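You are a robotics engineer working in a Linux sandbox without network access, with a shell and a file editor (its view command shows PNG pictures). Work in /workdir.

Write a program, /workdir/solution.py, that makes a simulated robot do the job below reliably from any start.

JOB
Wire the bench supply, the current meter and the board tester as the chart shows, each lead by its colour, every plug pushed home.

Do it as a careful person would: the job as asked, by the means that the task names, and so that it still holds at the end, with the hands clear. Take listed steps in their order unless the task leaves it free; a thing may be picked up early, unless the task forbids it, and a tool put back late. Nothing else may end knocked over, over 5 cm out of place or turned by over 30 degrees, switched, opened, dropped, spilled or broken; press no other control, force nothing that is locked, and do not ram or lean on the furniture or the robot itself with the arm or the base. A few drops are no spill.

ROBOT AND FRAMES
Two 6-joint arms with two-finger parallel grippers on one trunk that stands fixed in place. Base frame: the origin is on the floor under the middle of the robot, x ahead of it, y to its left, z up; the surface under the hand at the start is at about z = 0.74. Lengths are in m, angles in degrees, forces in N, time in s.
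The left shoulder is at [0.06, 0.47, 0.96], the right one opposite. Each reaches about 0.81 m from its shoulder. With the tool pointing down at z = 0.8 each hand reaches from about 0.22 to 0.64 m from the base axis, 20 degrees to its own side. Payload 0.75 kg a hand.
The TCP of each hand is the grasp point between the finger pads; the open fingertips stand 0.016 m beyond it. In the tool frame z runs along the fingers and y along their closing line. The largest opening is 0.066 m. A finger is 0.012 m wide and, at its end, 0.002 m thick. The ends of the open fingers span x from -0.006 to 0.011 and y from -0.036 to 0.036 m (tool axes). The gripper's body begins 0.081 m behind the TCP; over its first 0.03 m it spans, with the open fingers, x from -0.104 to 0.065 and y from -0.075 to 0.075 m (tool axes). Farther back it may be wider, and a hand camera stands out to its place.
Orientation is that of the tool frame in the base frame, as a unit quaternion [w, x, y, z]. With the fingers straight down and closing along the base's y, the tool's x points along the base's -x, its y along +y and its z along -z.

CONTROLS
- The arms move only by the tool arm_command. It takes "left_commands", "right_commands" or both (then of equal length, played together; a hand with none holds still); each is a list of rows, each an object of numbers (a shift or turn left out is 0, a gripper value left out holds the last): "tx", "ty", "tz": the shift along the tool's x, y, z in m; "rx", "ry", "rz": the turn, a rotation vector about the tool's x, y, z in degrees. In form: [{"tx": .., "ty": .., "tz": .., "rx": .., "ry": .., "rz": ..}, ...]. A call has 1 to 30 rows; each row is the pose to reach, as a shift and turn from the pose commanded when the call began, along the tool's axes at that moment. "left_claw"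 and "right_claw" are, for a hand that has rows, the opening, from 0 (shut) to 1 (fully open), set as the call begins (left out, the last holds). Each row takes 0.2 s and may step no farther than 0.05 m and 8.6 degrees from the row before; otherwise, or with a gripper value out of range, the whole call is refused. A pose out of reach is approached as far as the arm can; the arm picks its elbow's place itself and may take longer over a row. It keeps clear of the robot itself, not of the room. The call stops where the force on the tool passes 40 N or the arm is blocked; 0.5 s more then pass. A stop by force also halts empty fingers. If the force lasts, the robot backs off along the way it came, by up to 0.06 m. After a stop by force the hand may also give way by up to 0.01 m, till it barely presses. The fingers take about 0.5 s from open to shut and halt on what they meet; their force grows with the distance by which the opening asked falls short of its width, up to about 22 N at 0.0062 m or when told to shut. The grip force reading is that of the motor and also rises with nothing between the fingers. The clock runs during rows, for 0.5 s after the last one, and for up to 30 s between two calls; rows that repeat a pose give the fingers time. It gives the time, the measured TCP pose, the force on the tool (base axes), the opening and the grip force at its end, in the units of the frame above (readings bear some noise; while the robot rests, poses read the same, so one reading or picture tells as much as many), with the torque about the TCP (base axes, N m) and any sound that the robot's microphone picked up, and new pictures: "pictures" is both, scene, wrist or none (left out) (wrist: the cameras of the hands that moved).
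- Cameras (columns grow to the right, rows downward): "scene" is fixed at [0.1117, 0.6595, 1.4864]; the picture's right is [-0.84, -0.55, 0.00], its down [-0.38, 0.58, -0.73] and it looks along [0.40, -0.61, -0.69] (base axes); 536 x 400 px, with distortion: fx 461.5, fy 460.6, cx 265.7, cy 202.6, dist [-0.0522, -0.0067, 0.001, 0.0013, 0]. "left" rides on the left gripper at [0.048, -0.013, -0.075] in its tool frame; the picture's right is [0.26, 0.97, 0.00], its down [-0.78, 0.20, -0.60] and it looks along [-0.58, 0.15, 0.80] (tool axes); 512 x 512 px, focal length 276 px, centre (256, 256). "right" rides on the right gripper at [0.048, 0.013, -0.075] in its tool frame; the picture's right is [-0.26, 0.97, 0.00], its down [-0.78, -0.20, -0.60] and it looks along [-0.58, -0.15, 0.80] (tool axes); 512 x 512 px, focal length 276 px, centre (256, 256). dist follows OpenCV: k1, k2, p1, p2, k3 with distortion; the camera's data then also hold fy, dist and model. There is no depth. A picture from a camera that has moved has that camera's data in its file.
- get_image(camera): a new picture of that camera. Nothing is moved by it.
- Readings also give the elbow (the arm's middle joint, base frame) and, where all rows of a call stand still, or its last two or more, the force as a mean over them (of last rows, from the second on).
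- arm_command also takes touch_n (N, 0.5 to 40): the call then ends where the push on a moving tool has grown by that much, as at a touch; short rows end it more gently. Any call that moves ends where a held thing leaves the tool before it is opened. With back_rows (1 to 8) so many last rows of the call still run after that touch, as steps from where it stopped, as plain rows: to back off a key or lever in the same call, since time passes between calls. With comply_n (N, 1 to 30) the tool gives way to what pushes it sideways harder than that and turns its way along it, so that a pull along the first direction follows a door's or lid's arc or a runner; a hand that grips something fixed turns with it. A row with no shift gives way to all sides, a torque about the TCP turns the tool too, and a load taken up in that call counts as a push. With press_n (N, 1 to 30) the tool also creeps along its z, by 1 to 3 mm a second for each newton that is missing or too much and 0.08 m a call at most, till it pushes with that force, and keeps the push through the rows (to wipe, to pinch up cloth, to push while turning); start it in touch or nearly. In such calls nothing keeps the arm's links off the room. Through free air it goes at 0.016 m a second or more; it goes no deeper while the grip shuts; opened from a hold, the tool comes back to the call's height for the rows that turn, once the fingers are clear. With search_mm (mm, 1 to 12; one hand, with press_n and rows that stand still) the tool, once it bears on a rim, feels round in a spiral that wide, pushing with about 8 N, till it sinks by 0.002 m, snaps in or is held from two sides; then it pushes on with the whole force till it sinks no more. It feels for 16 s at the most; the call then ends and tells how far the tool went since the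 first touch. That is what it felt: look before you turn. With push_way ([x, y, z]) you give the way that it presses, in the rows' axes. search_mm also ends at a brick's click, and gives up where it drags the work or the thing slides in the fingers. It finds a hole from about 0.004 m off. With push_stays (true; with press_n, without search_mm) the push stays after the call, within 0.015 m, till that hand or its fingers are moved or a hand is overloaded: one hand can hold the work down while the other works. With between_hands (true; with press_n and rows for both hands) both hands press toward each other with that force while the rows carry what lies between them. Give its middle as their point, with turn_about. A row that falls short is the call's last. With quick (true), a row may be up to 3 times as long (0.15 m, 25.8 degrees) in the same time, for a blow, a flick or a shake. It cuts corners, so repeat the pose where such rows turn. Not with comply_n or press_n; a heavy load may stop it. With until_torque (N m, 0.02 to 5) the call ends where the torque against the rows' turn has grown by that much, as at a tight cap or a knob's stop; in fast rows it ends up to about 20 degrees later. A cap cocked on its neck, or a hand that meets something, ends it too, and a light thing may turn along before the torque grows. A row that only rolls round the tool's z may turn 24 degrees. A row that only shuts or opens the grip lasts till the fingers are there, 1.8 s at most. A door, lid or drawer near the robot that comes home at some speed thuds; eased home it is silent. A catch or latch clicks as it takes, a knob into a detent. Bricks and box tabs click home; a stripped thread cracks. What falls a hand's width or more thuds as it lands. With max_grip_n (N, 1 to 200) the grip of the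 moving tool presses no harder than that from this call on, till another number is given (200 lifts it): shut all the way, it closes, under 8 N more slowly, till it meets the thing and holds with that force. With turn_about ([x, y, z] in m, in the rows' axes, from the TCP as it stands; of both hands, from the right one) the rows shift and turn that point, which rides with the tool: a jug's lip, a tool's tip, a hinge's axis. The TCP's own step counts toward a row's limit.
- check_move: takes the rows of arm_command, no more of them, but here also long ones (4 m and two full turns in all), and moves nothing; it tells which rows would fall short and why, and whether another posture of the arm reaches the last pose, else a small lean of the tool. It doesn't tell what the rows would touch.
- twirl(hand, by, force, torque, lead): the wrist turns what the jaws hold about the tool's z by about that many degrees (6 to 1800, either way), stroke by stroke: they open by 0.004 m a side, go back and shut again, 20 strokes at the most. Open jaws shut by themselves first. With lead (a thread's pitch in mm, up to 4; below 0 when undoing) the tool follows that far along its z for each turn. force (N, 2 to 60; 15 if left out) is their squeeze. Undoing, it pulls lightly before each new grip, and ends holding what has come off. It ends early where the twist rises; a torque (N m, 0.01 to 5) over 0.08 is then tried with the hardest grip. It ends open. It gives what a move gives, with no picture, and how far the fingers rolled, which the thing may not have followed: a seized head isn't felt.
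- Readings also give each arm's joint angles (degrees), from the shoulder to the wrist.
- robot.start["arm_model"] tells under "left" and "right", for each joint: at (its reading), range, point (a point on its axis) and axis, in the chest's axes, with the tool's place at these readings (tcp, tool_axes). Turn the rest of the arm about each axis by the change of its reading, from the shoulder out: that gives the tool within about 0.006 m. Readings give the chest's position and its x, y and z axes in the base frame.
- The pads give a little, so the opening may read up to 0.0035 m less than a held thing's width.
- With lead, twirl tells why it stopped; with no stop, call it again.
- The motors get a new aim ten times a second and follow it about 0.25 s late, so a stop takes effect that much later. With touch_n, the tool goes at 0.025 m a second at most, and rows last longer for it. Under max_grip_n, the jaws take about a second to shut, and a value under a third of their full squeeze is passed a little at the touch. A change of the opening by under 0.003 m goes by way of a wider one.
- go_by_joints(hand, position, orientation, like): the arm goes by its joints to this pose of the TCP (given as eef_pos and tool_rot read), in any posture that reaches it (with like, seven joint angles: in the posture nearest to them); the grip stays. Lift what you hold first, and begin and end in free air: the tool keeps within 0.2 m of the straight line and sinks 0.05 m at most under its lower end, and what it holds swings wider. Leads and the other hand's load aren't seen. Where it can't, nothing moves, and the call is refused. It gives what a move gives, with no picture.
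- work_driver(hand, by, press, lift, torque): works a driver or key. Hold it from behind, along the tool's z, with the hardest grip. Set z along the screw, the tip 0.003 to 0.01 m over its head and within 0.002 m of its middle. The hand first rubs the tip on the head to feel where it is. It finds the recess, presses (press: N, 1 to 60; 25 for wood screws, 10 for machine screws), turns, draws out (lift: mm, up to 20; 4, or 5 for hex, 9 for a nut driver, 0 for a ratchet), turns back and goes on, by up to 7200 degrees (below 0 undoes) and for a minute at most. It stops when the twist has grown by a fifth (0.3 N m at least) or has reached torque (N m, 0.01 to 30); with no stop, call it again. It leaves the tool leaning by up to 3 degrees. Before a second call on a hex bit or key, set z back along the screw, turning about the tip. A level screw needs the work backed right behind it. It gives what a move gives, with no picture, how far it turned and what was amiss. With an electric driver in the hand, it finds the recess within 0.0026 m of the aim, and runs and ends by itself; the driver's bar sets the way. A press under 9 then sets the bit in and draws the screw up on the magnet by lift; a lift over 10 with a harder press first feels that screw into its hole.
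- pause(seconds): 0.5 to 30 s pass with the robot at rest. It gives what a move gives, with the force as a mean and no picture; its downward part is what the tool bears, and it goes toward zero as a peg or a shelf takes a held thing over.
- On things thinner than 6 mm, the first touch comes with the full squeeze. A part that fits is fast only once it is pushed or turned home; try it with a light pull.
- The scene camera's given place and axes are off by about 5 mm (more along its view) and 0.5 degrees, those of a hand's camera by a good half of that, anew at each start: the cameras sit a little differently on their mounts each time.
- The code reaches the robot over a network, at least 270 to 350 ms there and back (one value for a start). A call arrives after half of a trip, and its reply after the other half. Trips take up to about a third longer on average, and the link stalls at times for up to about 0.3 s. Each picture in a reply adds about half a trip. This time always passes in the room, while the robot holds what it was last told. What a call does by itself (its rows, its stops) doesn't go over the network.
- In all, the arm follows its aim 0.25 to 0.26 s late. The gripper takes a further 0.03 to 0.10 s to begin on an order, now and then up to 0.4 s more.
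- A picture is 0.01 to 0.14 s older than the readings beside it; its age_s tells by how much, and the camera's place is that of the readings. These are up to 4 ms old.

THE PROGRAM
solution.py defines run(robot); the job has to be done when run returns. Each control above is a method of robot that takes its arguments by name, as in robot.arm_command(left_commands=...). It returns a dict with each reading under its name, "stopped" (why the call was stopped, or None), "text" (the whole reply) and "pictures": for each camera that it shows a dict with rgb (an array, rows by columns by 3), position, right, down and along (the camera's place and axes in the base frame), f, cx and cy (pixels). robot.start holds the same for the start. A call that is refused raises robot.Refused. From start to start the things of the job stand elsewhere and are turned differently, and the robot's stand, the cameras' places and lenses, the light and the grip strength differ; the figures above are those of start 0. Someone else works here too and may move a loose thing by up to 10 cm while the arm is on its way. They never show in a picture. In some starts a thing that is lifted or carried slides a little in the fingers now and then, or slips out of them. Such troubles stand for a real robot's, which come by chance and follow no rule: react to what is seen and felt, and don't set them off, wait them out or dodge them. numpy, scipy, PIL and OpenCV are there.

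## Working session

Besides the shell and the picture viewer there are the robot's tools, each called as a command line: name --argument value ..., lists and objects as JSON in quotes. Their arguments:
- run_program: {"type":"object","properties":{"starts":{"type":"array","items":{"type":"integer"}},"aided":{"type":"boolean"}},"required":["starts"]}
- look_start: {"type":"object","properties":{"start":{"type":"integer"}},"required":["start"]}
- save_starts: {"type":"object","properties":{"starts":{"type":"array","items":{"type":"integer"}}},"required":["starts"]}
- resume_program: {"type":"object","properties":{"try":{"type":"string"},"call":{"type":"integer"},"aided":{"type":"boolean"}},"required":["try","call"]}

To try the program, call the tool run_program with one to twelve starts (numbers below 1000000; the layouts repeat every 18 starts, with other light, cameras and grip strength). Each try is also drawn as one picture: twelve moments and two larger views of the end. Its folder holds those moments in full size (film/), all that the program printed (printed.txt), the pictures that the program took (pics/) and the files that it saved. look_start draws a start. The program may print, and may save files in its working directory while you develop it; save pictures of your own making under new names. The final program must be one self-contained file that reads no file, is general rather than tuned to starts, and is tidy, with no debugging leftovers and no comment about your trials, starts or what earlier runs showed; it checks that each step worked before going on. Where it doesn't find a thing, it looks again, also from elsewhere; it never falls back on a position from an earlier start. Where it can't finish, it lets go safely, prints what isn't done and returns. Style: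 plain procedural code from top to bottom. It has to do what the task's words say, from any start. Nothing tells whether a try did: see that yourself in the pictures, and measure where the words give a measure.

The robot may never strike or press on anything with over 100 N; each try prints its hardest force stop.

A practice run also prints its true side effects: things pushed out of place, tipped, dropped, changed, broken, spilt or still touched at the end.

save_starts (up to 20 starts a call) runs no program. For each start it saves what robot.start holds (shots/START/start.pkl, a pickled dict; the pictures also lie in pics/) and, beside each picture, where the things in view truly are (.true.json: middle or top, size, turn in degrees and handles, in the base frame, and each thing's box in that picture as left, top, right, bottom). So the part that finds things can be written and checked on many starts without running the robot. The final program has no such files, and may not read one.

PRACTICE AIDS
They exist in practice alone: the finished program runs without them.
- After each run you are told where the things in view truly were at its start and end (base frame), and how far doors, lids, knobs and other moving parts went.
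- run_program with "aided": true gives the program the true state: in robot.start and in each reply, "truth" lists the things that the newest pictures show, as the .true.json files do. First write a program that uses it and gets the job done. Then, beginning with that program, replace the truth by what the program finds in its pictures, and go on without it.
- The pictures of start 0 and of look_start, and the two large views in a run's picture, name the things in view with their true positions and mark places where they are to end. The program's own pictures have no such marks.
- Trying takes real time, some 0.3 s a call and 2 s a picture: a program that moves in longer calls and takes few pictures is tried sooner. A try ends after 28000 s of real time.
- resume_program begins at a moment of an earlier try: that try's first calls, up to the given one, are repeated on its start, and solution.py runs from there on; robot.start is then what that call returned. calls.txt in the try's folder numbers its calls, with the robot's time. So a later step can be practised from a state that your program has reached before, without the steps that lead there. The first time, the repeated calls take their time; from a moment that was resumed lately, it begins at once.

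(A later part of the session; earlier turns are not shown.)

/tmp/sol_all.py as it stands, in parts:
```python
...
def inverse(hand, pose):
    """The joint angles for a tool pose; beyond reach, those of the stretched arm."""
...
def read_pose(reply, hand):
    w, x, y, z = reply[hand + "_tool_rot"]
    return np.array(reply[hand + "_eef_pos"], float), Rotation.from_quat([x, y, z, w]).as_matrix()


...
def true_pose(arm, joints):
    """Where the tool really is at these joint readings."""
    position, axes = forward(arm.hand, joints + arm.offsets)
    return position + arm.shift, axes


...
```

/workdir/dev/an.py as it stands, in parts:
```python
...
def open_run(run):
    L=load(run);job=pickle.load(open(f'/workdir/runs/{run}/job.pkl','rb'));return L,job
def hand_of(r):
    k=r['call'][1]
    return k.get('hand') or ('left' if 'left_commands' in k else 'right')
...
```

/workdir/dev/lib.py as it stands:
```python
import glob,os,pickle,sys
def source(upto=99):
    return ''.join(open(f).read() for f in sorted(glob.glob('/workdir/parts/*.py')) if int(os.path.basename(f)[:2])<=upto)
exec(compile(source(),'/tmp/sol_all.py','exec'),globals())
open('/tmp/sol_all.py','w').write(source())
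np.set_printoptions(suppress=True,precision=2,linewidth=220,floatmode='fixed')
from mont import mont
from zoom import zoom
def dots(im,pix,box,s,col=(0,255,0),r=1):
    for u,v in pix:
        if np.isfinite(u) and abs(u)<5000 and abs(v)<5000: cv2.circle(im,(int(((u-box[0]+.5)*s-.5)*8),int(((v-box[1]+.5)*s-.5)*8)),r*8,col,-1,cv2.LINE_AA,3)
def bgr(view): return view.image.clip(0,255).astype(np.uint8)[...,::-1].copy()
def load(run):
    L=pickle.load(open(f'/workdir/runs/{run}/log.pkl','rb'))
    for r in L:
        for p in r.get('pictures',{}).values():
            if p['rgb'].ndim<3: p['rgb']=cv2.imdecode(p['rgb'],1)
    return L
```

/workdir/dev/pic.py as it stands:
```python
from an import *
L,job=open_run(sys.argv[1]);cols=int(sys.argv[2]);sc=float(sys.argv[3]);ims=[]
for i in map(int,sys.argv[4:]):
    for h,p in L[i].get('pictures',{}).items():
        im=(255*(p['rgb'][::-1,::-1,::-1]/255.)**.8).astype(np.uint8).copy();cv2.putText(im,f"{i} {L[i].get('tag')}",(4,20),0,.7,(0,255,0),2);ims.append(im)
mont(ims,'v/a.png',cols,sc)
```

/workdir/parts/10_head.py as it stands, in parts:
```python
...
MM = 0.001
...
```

run_program --starts '[0,10,12,16]'

```text
start 0: the program ran to its end; ended at 883 s after 395 calls; force stops 0; side effects: none; picture: runs/016_start0/film.png
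truly, at the start (base frame, m): yellow patch lead middle [0.312, 0.059, 0.742]; yellow patch plug middle [0.327, 0.293, 0.746], turned -4.0 degrees; yellow patch plug middle [0.297, -0.174, 0.746], turned -4.0 degrees; blue patch lead middle [0.269, 0.053, 0.743]; blue patch plug middle [0.289, 0.221, 0.746], turned -7.0 degrees; blue patch plug middle [0.25, -0.115, 0.746], turned -7.0 degrees; white patch lead middle [0.344, -0.078, 0.742]; white patch plug middle [0.344, 0.091, 0.744], turned 0.0 degrees; white patch plug middle [0.344, -0.246, 0.744], turned 0.0 degrees; red patch lead middle [0.398, 0.149, 0.743]; red patch plug middle [0.435, 0.317, 0.746], turned -12.0 degrees; red patch plug middle [0.361, -0.019, 0.746], turned -12.0 degrees; black patch lead middle [0.438, -0.079, 0.743]; black patch plug middle [0.456, 0.092, 0.746], turned -6.0 degrees; black patch plug middle [0.42, -0.25, 0.746], turned -6.0 degrees; black spacer middle [0.253, -0.353, 0.757], turned -90.0 degrees
truly, at the end (base frame, m): yellow patch lead middle [0.394, 0.04, 0.767]; yellow patch plug middle [0.479, 0.21, 0.784], turned -90.0 degrees; yellow patch plug middle [0.479, -0.13, 0.784], turned 90.0 degrees; blue patch lead middle [0.398, 0.203, 0.77]; blue patch plug middle [0.476, 0.3, 0.784], turned -90.0 degrees; white patch lead middle [0.399, -0.121, 0.768]; white patch plug middle [0.476, -0.22, 0.784], turned 90.0 degrees; red patch lead middle [0.399, 0.16, 0.766]; red patch plug middle [0.479, 0.255, 0.784], turned -90.0 degrees; black patch lead middle [0.4, -0.078, 0.767]; black patch plug middle [0.479, -0.175, 0.784], turned 90.0 degrees; reel spindle middle [0.275, -0.395, 0.776], turned -90.0 degrees; black spacer middle [0.299, -0.353, 0.757], turned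 -90.0 degrees; black spacer middle [0.253, -0.353, 0.757], turned -90.0 degrees; brass thumb nut middle [0.253, -0.439, 0.754], turned -90.0 degrees; brass thumb nut middle [0.303, -0.439, 0.754], turned -90.0 degrees
All five leads are plugged home.
snapped 10 calls 396 cpu 36

start 10: the program ran to its end; ended at 4152 s after 1175 calls; force stops 0; side effects: none; picture: runs/016_start10/film.png
truly, at the start (base frame, m): yellow patch lead middle [0.209, 0.108, 0.742]; yellow patch plug middle [0.208, 0.341, 0.746], turned 0.0 degrees; yellow patch plug middle [0.21, -0.127, 0.746], turned 0.0 degrees; blue patch lead middle [0.319, 0.114, 0.743]; blue patch plug middle [0.328, 0.284, 0.746], turned -8.0 degrees; blue patch plug middle [0.28, -0.051, 0.746], turned -8.0 degrees; white patch lead middle [0.287, -0.035, 0.742]; white patch plug middle [0.304, 0.133, 0.744], turned -6.0 degrees; white patch plug middle [0.27, -0.203, 0.744], turned -6.0 degrees; red patch lead middle [0.405, 0.063, 0.743]; red patch plug middle [0.399, 0.235, 0.746], turned -1.0 degrees; red patch plug middle [0.435, -0.106, 0.746], turned 15.0 degrees; black patch lead middle [0.406, -0.038, 0.744]; black patch plug middle [0.422, 0.134, 0.746], turned -2.0 degrees; black patch plug middle [0.387, -0.209, 0.746], turned -6.0 degrees; scrap tray middle [0.385, 0.4, 0.749], turned -90.0 degrees
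truly, at the end (base frame, m): yellow patch lead middle [0.393, -0.009, 0.767]; yellow patch plug middle [0.479, 0.16, 0.784], turned -90.0 degrees; yellow patch plug middle [0.479, -0.18, 0.784], turned 89.0 degrees; blue patch lead middle [0.439, 0.149, 0.783]; blue patch plug middle [0.476, 0.25, 0.784], turned -90.0 degrees; white patch lead middle [0.35, -0.052, 0.758]; red patch lead middle [0.441, 0.1, 0.785]; red patch plug middle [0.478, 0.205, 0.784], turned -90.0 degrees; black patch lead middle [0.398, -0.124, 0.769]; black patch plug middle [0.479, -0.225, 0.784], turned 90.0 degrees; reel spindle middle [0.275, -0.445, 0.776], turned -90.0 degrees; black spacer middle [0.299, -0.403, 0.757], turned -90.0 degrees; black spacer middle [0.253, -0.403, 0.757], turned -90.0 degrees; red toe clamp middle [0.345, -0.406, 0.757], turned -90.0 degrees; brass thumb nut middle [0.303, -0.489, 0.754], turned -90.0 degrees; brass thumb nut middle [0.253, -0.489, 0.754], turned -90.0 degrees
Not plugged home: white at the tester
snapped 9 calls 1176 cpu 212

start 12: the program ran to its end; ended at 1749 s after 620 calls; force stops 0; side effects: none; picture: runs/016_start12/film.png
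truly, at the start (base frame, m): yellow patch lead middle [0.284, 0.012, 0.742]; yellow patch plug middle [0.306, 0.245, 0.746], turned -5.0 degrees; yellow patch plug middle [0.262, -0.221, 0.746], turned -5.0 degrees; blue patch lead middle [0.352, 0.141, 0.743]; blue patch plug middle [0.356, 0.31, 0.746], turned -2.0 degrees; blue patch plug middle [0.347, -0.028, 0.746], turned -2.0 degrees; white patch lead middle [0.436, -0.164, 0.743]; white patch plug middle [0.455, 0.003, 0.746], turned -6.0 degrees; white patch plug middle [0.417, -0.332, 0.744], turned -7.0 degrees; red patch lead middle [0.372, 0.032, 0.743]; red patch plug middle [0.386, 0.204, 0.746], turned -4.0 degrees; red patch plug middle [0.359, -0.139, 0.746], turned -4.0 degrees; black patch lead middle [0.45, -0.012, 0.743]; black patch plug middle [0.437, 0.159, 0.746], turned 0.0 degrees; black patch plug middle [0.471, -0.183, 0.746], turned 7.0 degrees; scrap tray middle [0.385, 0.4, 0.749], turned -90.0 degrees
truly, at the end (base frame, m): yellow patch lead middle [0.393, -0.009, 0.768]; yellow patch plug middle [0.479, 0.16, 0.784], turned -90.0 degrees; yellow patch plug middle [0.479, -0.18, 0.784], turned 89.0 degrees; blue patch lead middle [0.398, 0.154, 0.769]; blue patch plug middle [0.476, 0.25, 0.785], turned -90.0 degrees; white patch lead middle [0.398, -0.048, 0.763]; white patch plug middle [0.476, -0.076, 0.784], turned -90.0 degrees; white patch plug middle [0.428, -0.128, 0.747], turned 88.0 degrees; red patch lead middle [0.406, 0.094, 0.765]; red patch plug middle [0.479, 0.205, 0.784], turned -89.0 degrees; black patch plug middle [0.383, -0.09, 0.751], turned -6.0 degrees; reel spindle middle [0.275, -0.445, 0.776], turned -90.0 degrees; black spacer middle [0.299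, -0.403, 0.757], turned -90.0 degrees; black spacer middle [0.253, -0.403, 0.757], turned -90.0 degrees; red toe clamp middle [0.345, -0.406, 0.757], turned -90.0 degrees; wooden parts board middle [0.335, -0.445, 0.75], turned -90.0 degrees
Not plugged home: black at the tester
snapped 9 calls 621 cpu 96

start 16: the program ran to its end; ended at 1107 s after 481 calls; force stops 4, the hardest at 40 N; side effects: none; picture: runs/016_start16/film.png
truly, at the start (base frame, m): yellow patch lead middle [0.305, -0.017, 0.742]; yellow patch plug middle [0.308, 0.216, 0.746], turned -2.0 degrees; yellow patch plug middle [0.295, -0.251, 0.746], turned -5.0 degrees; blue patch lead middle [0.324, -0.003, 0.744]; blue patch plug middle [0.356, 0.163, 0.746], turned -10.0 degrees; blue patch plug middle [0.286, -0.166, 0.746], turned -13.0 degrees; white patch lead middle [0.353, -0.157, 0.742]; white patch plug middle [0.344, 0.011, 0.744], turned 3.0 degrees; white patch plug middle [0.363, -0.326, 0.744], turned 3.0 degrees; red patch lead middle [0.405, 0.069, 0.743]; red patch plug middle [0.42, 0.241, 0.746], turned -5.0 degrees; red patch plug middle [0.39, -0.102, 0.746], turned -5.0 degrees; black patch lead middle [0.456, -0.005, 0.743]; black patch plug middle [0.452, 0.167, 0.746], turned 1.0 degrees; black patch plug middle [0.46, -0.177, 0.746], turned 1.0 degrees; black spacer middle [0.299, -0.403, 0.757], turned -90.0 degrees
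truly, at the end (base frame, m): yellow patch lead middle [0.395, -0.009, 0.765]; yellow patch plug middle [0.479, 0.16, 0.784], turned -90.0 degrees; yellow patch plug middle [0.479, -0.18, 0.784], turned 90.0 degrees; blue patch lead middle [0.398, 0.154, 0.769]; blue patch plug middle [0.476, 0.25, 0.784], turned 49.0 degrees; blue patch plug middle [0.475, 0.057, 0.784], turned 89.0 degrees; white patch lead middle [0.402, -0.172, 0.763]; white patch plug middle [0.475, -0.076, 0.784], turned -90.0 degrees; white patch plug middle [0.475, -0.27, 0.784], turned 90.0 degrees; red patch lead middle [0.401, 0.105, 0.769]; red patch plug middle [0.479, 0.205, 0.784], turned 90.0 degrees; red patch plug middle [0.479, 0.014, 0.784], turned -90.0 degrees; black patch lead middle [0.394, -0.102, 0.76]; black patch plug middle [0.386, 0.048, 0.746], turned -22.0 degrees; black patch plug middle [0.479, -0.225, 0.784], turned 90.0 degrees; reel spindle middle [0.275, -0.445, 0.776], turned -90.0 degrees
All five leads are plugged home.
snapped 10 calls 482 cpu 38
```

```bash
cd /workdir && sed -n 1,200p runs/016_start16/events.txt | cut -c1-170 | awk '/plug_in red/{skip=1} /plug_in (white|black)/{skip=0} /plug_in (blue|yellow)/{skip=1} /^[0-9]+ make_fast/{skip=0} !skip'; grep -n '!' runs/016_start16/events.txt | grep -v snap | cut -c1-200
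```

```text
5 learn_arm left -> True  
15 learn_arm right -> True  
26 survey [black red white blue yellow] -> None  [(466.6,-186.1,746.0 h-86 t0) (455.9,180.1,746.0 h92 t0)] [(425.6,254.1,746.0 h85 t0) (395.1,-112.5,746.0 h-95 t0)] [(370
35 plug_in black-supply -> None  
35   direct_grip  -> None  
35   lifting_grip  -> left p5 r-20 FETCH  
35   look_again left (455.9,180.1,746.0 h92 t0) -> (456.2,180.7,746.0 h92 t0) 109/1.00 120/0.61 116/0.30 109/1.00 
38   pick_up  -> True 140/0.98 
45     close_on  -> True  gap 11.4 off [-1.5 -0.7  1. ]
47   put_down  -> None  
51   direct_grip  -> right p30 r0 direct  
51   look_again right (385.6,52.9,746.0 h85 t0) -> (382.7,55.6,746.0 h93 t0) 141/0.13 123/0.15 117/0.09 112/0.85 
53   pick_up  -> True 134/0.88 
57     close_on  -> True  gap 10.9 off [-0.7 -1.5  0.2]
59   insert  -> True  
62     measure_held  -> True 64/0.99 [-0.7 -0.1 -1.1] [-0.6 -2.5 -0.1]
63     measure_held  -> True 69/0.93 [ 0.4 -0.1 -0.5] [-0.5 -3.1 -0. ]
63     push  -> 17.3  
79       ! snap 
84   make_fast  -> None  
84     inspect black-supply -> (0.1,0.1,0.0 h-0 t-0) 117/0.64 
85 plug_in black-tester -> None  
85   direct_grip  -> None  
85   lifting_grip  -> right p35 r24 FETCH  
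85   look_again right (466.6,-186.1,746.0 h-86 t0) -> (472.2,-277.0,746.0 h-46 t0) 96/0.14 82/0.00 58/0.57 115/0.00 
87   direct_grip  -> right p40 r0 direct  
87   look_again right (472.2,-277.0,746.0 h-46 t0) -> (473.0,-277.4,746.0 h-44 t0) 118/0.35 126/0.14 133/0.20 117/0.79 
88   pick_up  -> True 129/0.92 
91     close_on  -> True  gap 10.8 off [0.1 1.7 1.1]
93   insert  -> True  
95     measure_held  -> True 56/0.79 [-0.4 -0.2 -0.4] [ 0.  -0.3  0.3]
96     measure_held  -> True 51/0.58 54/0.63 [ 1.7 -0.4 -0.4] [-1.9  0.1 -0.7]
96     push  -> 19.4  
112       ! snap 
117   make_fast  -> None  
117     inspect black-tester -> (0.0,0.3,0.0 h0 t0) 117/0.56 
249 plug_in white-supply -> None  
249   direct_grip  -> right p30 r0 direct  
249   look_again right (348.6,27.6,744.4 h93 t0) -> (348.3,27.4,744.4 h93 t0) 162/0.90 187/0.40 123/0.12 162/0.91 
251   pick_up  -> True 177/0.90 
256     close_on  -> True  gap 15.3 off [-0.  -2.   0.1]
258   insert  -> True  
261     measure_held  -> True 105/0.93 [ 0.6  0.1 -0.5] [-0.3 -3.6  0.2]
262     measure_held  -> True 105/0.77 [-0.3 -0.   0.2] [ 0.   0.  -0.2]
262     push  -> 9.3  
274       ! snap 
279   make_fast  -> None  
279     inspect white-supply -> (-0.1,-0.1,0.1 h-0 t1) 131/0.96 
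280 plug_in white-tester -> None  
280   direct_grip  -> right p30 r0 direct  
280   look_again right (370.4,-338.7,744.4 h-85 t0) -> (373.6,-357.9,744.4 h-83 t0) 135/0.68 174/0.42 155/0.27 
282   direct_grip  -> right p30 r0 direct  
282   look_again right (373.6,-357.9,744.4 h-83 t0) -> (373.8,-356.9,744.4 h-82 t0) 163/0.85 187/0.37 163/0.85 
283   pick_up  -> True 179/0.84 
288     close_on  -> True  gap 14.9 off [-0.1  1.8  0.6]
290   insert  -> True  
292     measure_held  -> True 96/0.94 [1.3 0.  0.8] [ 0.6 -1.5  1. ]
293     measure_held  -> True 96/0.82 [-0.   0.   0.1] [-0.  -0.1 -0.1]
293     push  -> 9.6  
303       ! snap 
308   make_fast  -> None  
308     inspect white-tester -> (-0.4,0.4,0.2 h0 t-0) 131/0.82 
454 make_fast  -> None  
454   inspect white-tester -> (-0.8,0.1,0.0 h0 t-2) 133/0.80 
455 make_fast  -> None  
455   inspect black-tester -> (-1.3,0.1,-0.0 h-1 t0) 119/0.73 
456   grip_seated  -> True  
458     close_on  -> True  gap 11.3 off [-1.9 -0.1 -0.4]
459   push  -> 16.2  
470   inspect black-tester -> (-0.2,0.2,0.0 h-0 t0) 120/0.58 
471 make_fast  -> None  
471   inspect yellow-tester -> (0.1,0.3,0.0 h0 t0) 117/0.69 
472 make_fast  -> None  
472   inspect white-supply -> (-0.1,-0.1,0.1 h-0 t1) 131/0.97 
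473 make_fast  -> None  
473   inspect black-supply -> None 114/0.12 115/0.18 
475 make_fast  -> None  
475   inspect red-supply -> (0.0,-0.2,0.0 h-0 t-0) 120/0.71 
477 make_fast  -> None  
477   inspect blue-supply -> (0.0,0.0,-0.0 h3 t-1) 121/0.74 
478 make_fast  -> None  
478   inspect yellow-meter -> (0.3,-0.3,0.0 h0 t0) 121/0.71 
479 make_fast  -> None  
479   inspect red-meter -> (0.4,-0.3,0.1 h-0 t-0) 121/0.59 
43:125     !  stopped in row 28 (left hand): the force on the tool passed its limit at 40 N (the readings are from after the stop); the commanded pose is now the measured one
45:127     !  stopped in row 13 (left hand): the force on the tool passed its limit at 40 N (the readings are from after the stop); the commanded pose is now the measured one
46:129     !  stopped in row 7 (left hand): the force on the tool passed its limit at 40 N (the readings are from after the stop); the commanded pose is now the measured one
47:131     !  stopped in row 8 (left hand): the force on the tool passed its limit at 40 N (the readings are from after the stop); the commanded pose is now the measured one
48:133     ! thud 
55:158     ! arrived failed (390.0,13.8,819.2 h177 t-20) at (414.7,-8.4,810.0 h174 t-20)
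57:159     ! pop 
```

View /workdir/runs/016_start16/film.png

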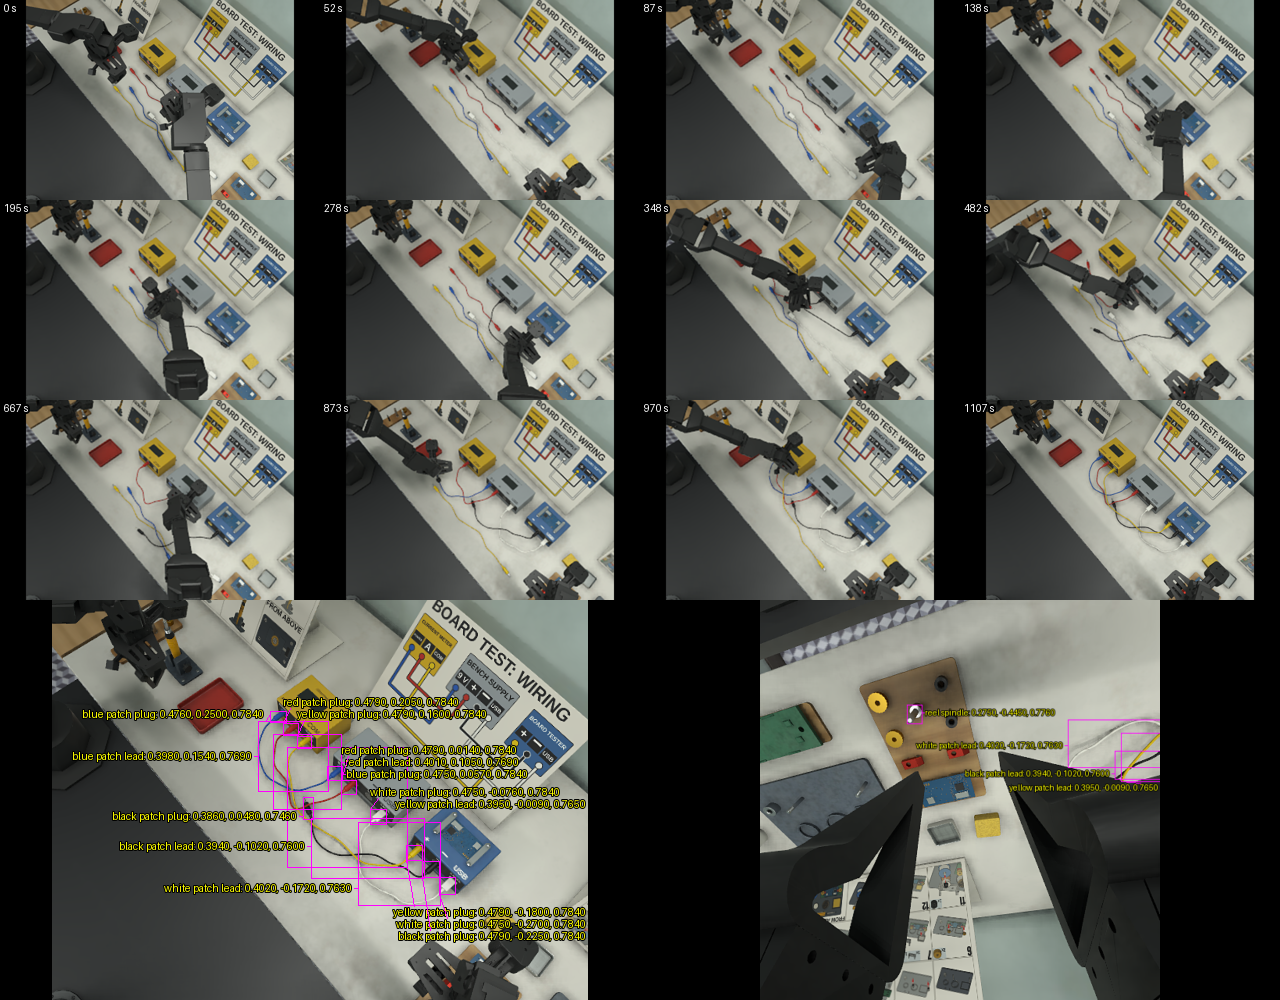

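```bash
cd /workdir && sed -n 38,78p runs/016_start16/events.txt | cut -c1-150; cat > dev/t31.py <<'E'
from an import *
L,job=open_run(sys.argv[1]);np.set_printoptions(precision=0)
for i in range(int(sys.argv[2]),int(sys.argv[3])+1):
    r=L[i];h=hand_of(r);q=inverse(h,read_pose(r,h));P=true_pose(job.arms[h],q);k=r['call'][1]
    print(i,'%.0f'%r['time_s'],r['tag'][:8],r['call'][0][:5],len(k.get(h+'_commands',[])),h[0],P[0]/MM,'q',q,'aim-q',r['aim'][h]-q,'F',np.array(r[h+'_ft_force']),'gap %.1f'%(r[h+'_finger_gap']*1000),(r['stopped'] or '')[:30],r.get('heard',''))
E
python3 dev/t31.py 016_start16 118 135; python3 dev/t31.py 016_start16 155 161
```

```text
118   direct_grip  -> left p40 r0 direct  
118   look_again left (395.1,-112.5,746.0 h-95 t0) -> (394.2,-112.6,746.0 h-95 t0) 121/0.86 115/0.82 121/0.86 
120   pick_up  -> True 130/0.72 
123     close_on  -> True  gap 10.8 off [ 1.7 -0.2  1.5]
125   insert  -> False  
125     !  stopped in row 28 (left hand): the force on the tool passed its limit at 40 N (the readings are from after the stop); the commanded pose is
126   put_down  -> None  
127     !  stopped in row 13 (left hand): the force on the tool passed its limit at 40 N (the readings are from after the stop); the commanded pose is
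129     !  stopped in row 7 (left hand): the force on the tool passed its limit at 40 N (the readings are from after the stop); the commanded pose is 
131     !  stopped in row 8 (left hand): the force on the tool passed its limit at 40 N (the readings are from after the stop); the commanded pose is 
133     ! thud 
135   survey [red] -> None  [(430.8,277.6,746.0 h89 t0) (404.4,-88.3,746.0 h-93 t0)]
146   direct_grip  -> right p20 r6 direct  
146   look_again right (404.4,-88.3,746.0 h-93 t0) -> (405.8,-88.4,746.0 h-93 t0) 115/0.91 124/0.70 115/0.91 
148   pick_up  -> True 135/0.64 
155     close_on  -> True  gap 10.7 off [-2.9  0.9  2.5]
157   insert  -> False  
158     ! arrived failed (390.0,13.8,819.2 h177 t-20) at (414.7,-8.4,810.0 h174 t-20)
158   put_down  -> None  
159     ! pop 
163   direct_grip  -> left p30 r0 direct  
163   look_again left (295.5,-28.4,746.0 h-60 t0) -> (288.5,-46.3,746.0 h-85 t0) 112/0.80 121/0.67 111/0.14 
165   direct_grip  -> left p30 r0 direct  
165   look_again left (288.5,-46.3,746.0 h-85 t0) -> (287.8,-46.7,746.0 h-84 t0) 119/0.95 124/0.73 119/0.94 
166   pick_up  -> True 135/0.76 
173     close_on  -> True  gap 10.7 off [ 3.1 -1.6  1.6]
175   insert  -> False  
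178     measure_held  -> True 75/0.92 [0.1 0.2 0.4] [ 0.3 -5.5 -0.4]
179     measure_held  -> True 75/0.89 [-0.2 -0.   0.1] [ 0.2 -0.1  0. ]
179   put_down  -> None  
183   direct_grip  -> left p30 r0 direct  
183   look_again left (385.5,16.9,746.0 h-85 t0) -> (403.8,-6.6,746.0 h-51 t0) 97/0.75 102/0.71 121/0.22 
184   direct_grip  -> left p30 r0 direct  
184   look_again left (403.8,-6.6,746.0 h-51 t0) -> (404.8,-6.2,746.0 h-51 t0) 117/0.99 124/0.63 117/0.99 
185   pick_up  -> True 135/0.99 
192     close_on  -> True  gap 10.8 off [2.1 0.6 1.1]
194   insert  -> True  
196     measure_held  -> True 69/0.93 [ 0.7  0.2 -0. ] [ 0.6 -0.2 -0.4]
197     measure_held  -> True 69/0.95 [-0.1  0.   0.1] [-0.1 -0.5 -0.1]
197     push  -> 17.3  
211       ! snap 
118 316 look_aga arm_c 13 r [ 281. -380.  980.] q [ 23. -20. 126.  -3.  77.  20.] aim-q [-0. -1. -0.  0.  0. -0.] F [5. 2. 0.] gap 40.0  
119 322 look_aga arm_c 25 l [399. -79. 809.] q [ 51.  54.  61.  42.  44. -71.] aim-q [ 0. -0. -1.  1. -0. -0.] F [-3.  4.  2.] gap 19.3  
120 324 pick_up arm_c 6 l [396. -95. 774.] q [ 52.  60.  56.  43.  42. -71.] aim-q [ 0. -0. -1.  0. -0. -0.] F [-7. 11.  4.] gap 19.3  
121 325 pick_up arm_c 1 l [396. -95. 774.] q [ 52.  60.  56.  43.  43. -71.] aim-q [ 0. -0. -1.  0. -0. -0.] F [-6.  9.  4.] gap 19.3  
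122 328 pick_up arm_c 6 l [396. -95. 759.] q [ 52.  62.  55.  44.  42. -72.] aim-q [-0. -0. -1.  1. -0. -1.] F [-8. 10.  7.] gap 19.9  
123 329 close_on arm_c 4 l [396. -96. 759.] q [ 52.  62.  55.  44.  42. -73.] aim-q [-0. -0. -1.  0. -0. -0.] F [-8. 10.  7.] gap 10.8  
124 332 pick_up arm_c 7 l [396. -78. 803.] q [ 51.  54.  61.  42.  44. -71.] aim-q [-0. -2.  0.  0. -0.  0.] F [  8. -12.  -6.] gap 10.8  
125 338 insert arm_c 30 l [416.  -9. 822.] q [ 60.  45.  71. -27.  47.  55.] aim-q [0. 0. 0. 0. 0. 0.] F [ 6. -6. -5.] gap 10.8 stopped in row 28 (left hand): 
126 340 put_down go_by 0 l [418. -10. 824.] q [ 60.  45.  70. -28.  47.  56.] aim-q [ 0. -1. -0.  0.  0. -0.] F [ 4. -4. -3.] gap 10.8  
127 343 put_down arm_c 30 l [407. -18. 823.] q [54. 42. 77.  3. 36.  9.] aim-q [0. 0. 0. 0. 0. 0.] F [ 3. -3. -3.] gap 10.7 stopped in row 13 (left hand): 
128 344 put_down go_by 0 l [408. -20. 825.] q [54. 42. 76.  3. 35.  9.] aim-q [-0. -1. -0. -0.  1. -0.] F [ 4. -8. -3.] gap 10.7  
129 346 put_down arm_c 29 l [407. -17. 828.] q [52. 41. 79. 15. 33. -8.] aim-q [0. 0. 0. 0. 0. 0.] F [ 2. -8. -3.] gap 10.7 stopped in row 7 (left hand):  
130 348 put_down go_by 0 l [408. -20. 831.] q [52. 40. 79. 15. 32. -8.] aim-q [-0. -1. -0. -0.  1. -0.] F [  6. -10.  -4.] gap 10.7  
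131 350 put_down arm_c 30 l [407. -16. 832.] q [ 50.  39.  84.  31.  27. -25.] aim-q [0. 0. 0. 0. 0. 0.] F [ 5. -9. -6.] gap 10.7 stopped in row 8 (left hand):  
132 351 put_down go_by 0 l [409. -18. 834.] q [ 51.  39.  84.  31.  27. -24.] aim-q [-0. -1.  0.  0.  0. -1.] F [ 4. -7. -5.] gap 10.7  
133 353 put_down arm_c 4 l [409. -19. 834.] q [ 51.  39.  83.  31.  27. -24.] aim-q [-0. -1.  0.  0. -0. -1.] F [ 1. -1.  0.] gap 21.7  thud
134 355 put_down arm_c 6 l [410.  -6. 868.] q [ 49.  34.  84.  28.  32. -22.] aim-q [-0. -2. -0. -0. -0.  1.] F [ 8. -8. -6.] gap 21.7  
135 360 survey arm_c 18 l [280. 380. 979.] q [ 23. -21. 127.   0.  75.  22.] aim-q [-0. -1. -0. -0.  0.  0.] F [ 6. -3. -0.] gap 21.7  
155 419 close_on arm_c 4 r [406. -73. 761.] q [ 55.  61.  50. -18.  86. 149.] aim-q [-0. -0.  0.  0. -1.  0.] F [-2. -1.  9.] gap 10.7  
156 422 pick_up arm_c 7 r [400. -60. 807.] q [ 56.  59.  45. -18.  93. 148.] aim-q [ 0. -2. -1. -0.  1.  0.] F [ 4.  8. -4.] gap 10.7  
157 427 insert arm_c 23 r [415.  -8. 810.] q [ 57.  46.  71. -20.  50.  69.] aim-q [ 3. -3.  0.  1. -1. -0.] F [12.  8. -6.] gap 10.7  
158 429 put_down go_by 0 r [418. -11. 810.] q [ 57.  46.  71. -20.  51.  68.] aim-q [ 0. -1. -0. -0. -0.  0.] F [ 0. -4. -1.] gap 10.7  
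159 433 put_down arm_c 16 r [292. -18. 797.] q [ 69.  52.  61. -18.  83. 131.] aim-q [ 1. -0. -1.  0.  1.  0.] F [ -4. -12.   2.] gap 10.7  pop
160 435 put_down arm_c 5 r [292. -14. 766.] q [ 70.  56.  60. -19.  80. 132.] aim-q [ 1. -0. -1.  0. -0. -0.] F [-2. -8.  4.] gap 10.7  
161 436 put_down arm_c 4 r [285. -10. 765.] q [ 70.  56.  60. -19.  80. 132.] aim-q [-0. -1. -0. -0. -0.  0.] F [-4. -7.  4.] gap 21.9  
```

```bash
cd /workdir && python3 dev/pic.py 016_start16 3 0.75 117 119 121 147 154 164; python3 dev/t31.py 016_start16 146 154 | cut -c1-120
```

```text
146 400 look_aga arm_c 16 l [280. 381. 980.] q [ 23. -21. 127.   0.  76.  22.] aim-q [-0. -1. -0.  0. -0. -0.] F [ 6. -2
147 407 look_aga arm_c 30 r [399. -60. 807.] q [ 56.  59.  44. -18.  94. 149.] aim-q [ 0. -1. -0. -0. -0.  0.] F [ -8. -
148 409 pick_up arm_c 5 r [404. -74. 776.] q [ 55.  59.  51. -18.  87. 150.] aim-q [-0. -2.  0. -0. -0.  0.] F [ 9. 13. 
149 410 pick_up arm_c 2 r [404. -77. 771.] q [ 55.  59.  52. -18.  86. 150.] aim-q [-0. -1.  0. -0.  0. -0.] F [-1. -2. 
150 412 pick_up arm_c 2 r [402. -77. 771.] q [ 55.  59.  52. -19.  87. 150.] aim-q [-0. -3.  0. -0. -0. -0.] F [ 8. 12. 
151 413 pick_up arm_c 2 r [404. -75. 776.] q [ 55.  59.  52. -19.  87. 150.] aim-q [-0. -3. -1. -0. -0. -0.] F [ 2.  5. 
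152 414 pick_up arm_c 2 r [403. -76. 773.] q [ 55.  59.  52. -18.  86. 150.] aim-q [-0. -0. -0. -0.  0. -0.] F [1. 2. 2.
153 415 pick_up arm_c 1 r [403. -76. 773.] q [ 55.  59.  52. -18.  86. 150.] aim-q [-0. -0. -1. -0.  0. -0.] F [-0.  2. 
154 417 pick_up arm_c 6 r [406. -73. 761.] q [ 55.  61.  50. -18.  86. 149.] aim-q [-0. -0.  0.  0. -1.  1.] F [-10. -13
```

View /workdir/v/a.png

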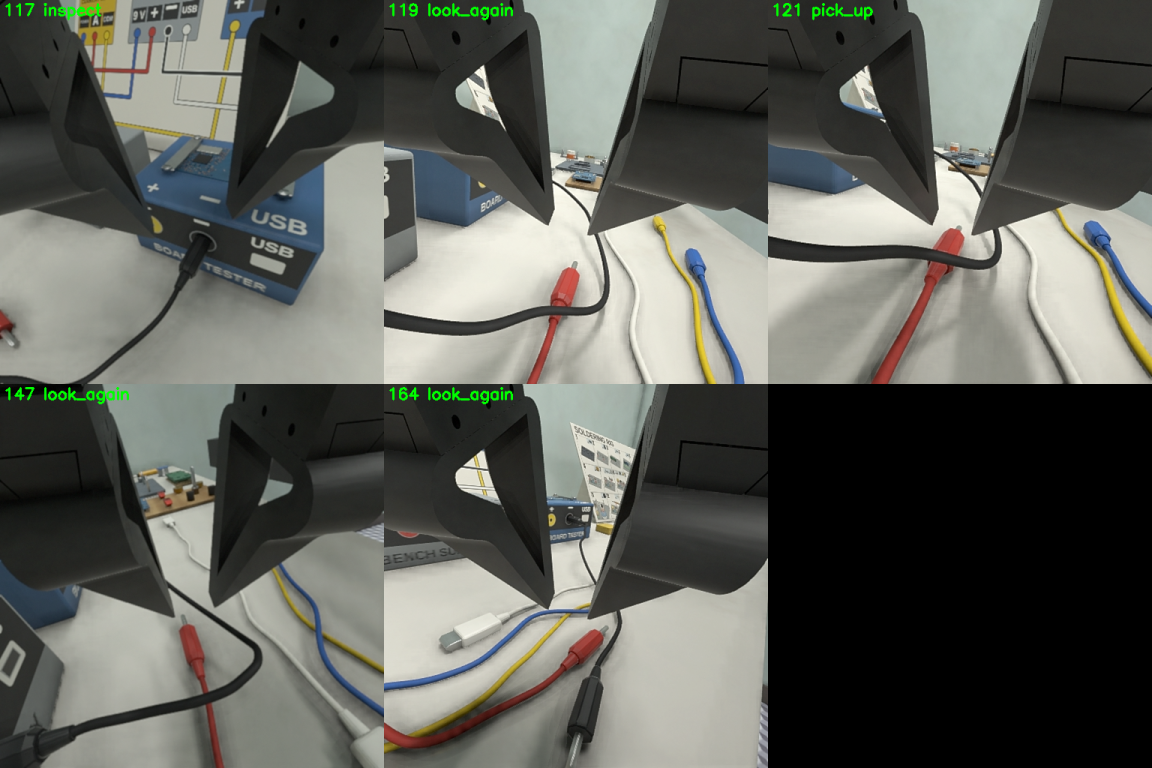

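```bash
cd /workdir && cat > dev/ev.py <<'E'
"""ev.py RUN [a b]: events; uneventful plug_ins are folded"""
import sys,re
T=open(f'/workdir/runs/{sys.argv[1]}/events.txt').read().split('\n')
if len(sys.argv)>2:
    for l in T:
        if l and int(sys.argv[2])<=int(l.split()[0])<=int(sys.argv[3]): print(re.sub(r',74\d\.\d| t-?0\b| -> None(?=\s*$)','',l)[:150].rstrip())
    sys.exit()
blocks=[]
for l in T:
    if not l: continue
    if re.match(r'\d+ \S',l): blocks.append([])
    blocks[-1].append(l)
for b in blocks:
    head=b[0].split();code=''
    if head[1]=='learn_arm' and head[4]=='True' and len(b)==1: continue
    for l in b[1:]:
        w=l.split();res=l.split('->')[1].split()[0] if '->' in l else ''
        bad=res in('None','False')
        c={'look_again':'L','pick_up':'P','insert':'I','put_down':'D','survey':'S','inspect':'v','grip_seated':'G','push':'p','measure_held':'','lifting_grip':'F','close_on':'','direct_grip':'','make_fast':'','uncover':'U','move_plug':'M'}.get(w[1],'?'+w[1])
        if w[1]=='!': c={'snap':'*','pop':'<pop>','thud':'<thud>','route':'<route>','arrived':'<arr>'}.get(w[2],'<stop>' if 'force' in l else '<blocked>' if 'blocked' in l else '<left>')
        if w[1]=='measure_held' and bad: c='m'
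        if w[1]=='close_on' and bad: c='c'
        code+=c+('-' if bad and c and c not in 'DS' else '')
    if head[1]=='make_fast' and code=='v': continue
    print(head[0],head[1],(b[1].split()[2] if head[1]=='make_fast' else head[2])[:14],code[:150],end=' | ' if len(code)<14 else '\n')
print()
E
for s in 0 10 12; do echo == $s; python3 dev/ev.py 016_start$s; done
```

```text
== 0
27 survey [black  | 32 plug_in black-supply FLPDLLPIp*v | 78 plug_in black-tester LLPIp*v | 112 plug_in red-supply LPIp*v | 145 plug_in red-meter LPIp*v | 179 plug_in white-supply LPIp*v | 211 plug_in white-tester LLPI-DLPIp*v | 255 plug_in yellow-meter LPIp*v | 288 plug_in yellow-tester LPIp*v | 322 plug_in blue-supply LPIp*v | 353 plug_in blue-meter LLPIp*v | 
== 10
26 survey [black  | 31 plug_in red-supply LPIp*v | 62 plug_in red-meter LLPIp*v | 97 plug_in black-supply LLPI-<blocked>D<blocked><blocked><blocked>SLPIp*v
158 plug_in black-tester L-SLPIp*v | 217 plug_in blue-supply LPIp*v | 250 plug_in blue-meter LLPIp*v | 284 plug_in white-supply LFLPDLPI-DLPIp*v
348 plug_in white-tester L-SL-SL-SFL-SL-SL-SL-SL-SL-SL-
638 plug_in yellow-meter FLPDLPIp*v | 683 plug_in yellow-tester FLFLP-<left>FLPDLPIp*v
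753 plug_in white-tester SFL-SL-SL-SL-SL-SL-SL-S
1016 plug_in white-tester SL-SL-SL-SL-S | 
== 12
28 survey [black  | 49 plug_in black-supply LPI-pDLPIp*v | 117 plug_in black-tester F- | 117 plug_in white-supply FL-SFLPDLPIp*v
197 plug_in white-tester LPIp*v | 227 plug_in red-supply L-SLPI<pop>p*v
286 plug_in red-meter LLPIp*v | 321 plug_in blue-supply LPIp*v | 354 plug_in blue-meter LPIp*v | 383 plug_in yellow-meter LPIp*v | 415 plug_in yellow-tester LPIp*v | 447 make_fast white-tester v- | 450 make_fast white-supply vGpvGpv | 494 plug_in black-tester SL-SLLLLLLLLL-
558 make_fast white-tester v- | 562 make_fast white-supply vGpv | 586 plug_in black-tester SF- | 608 make_fast white-tester v- | 
```

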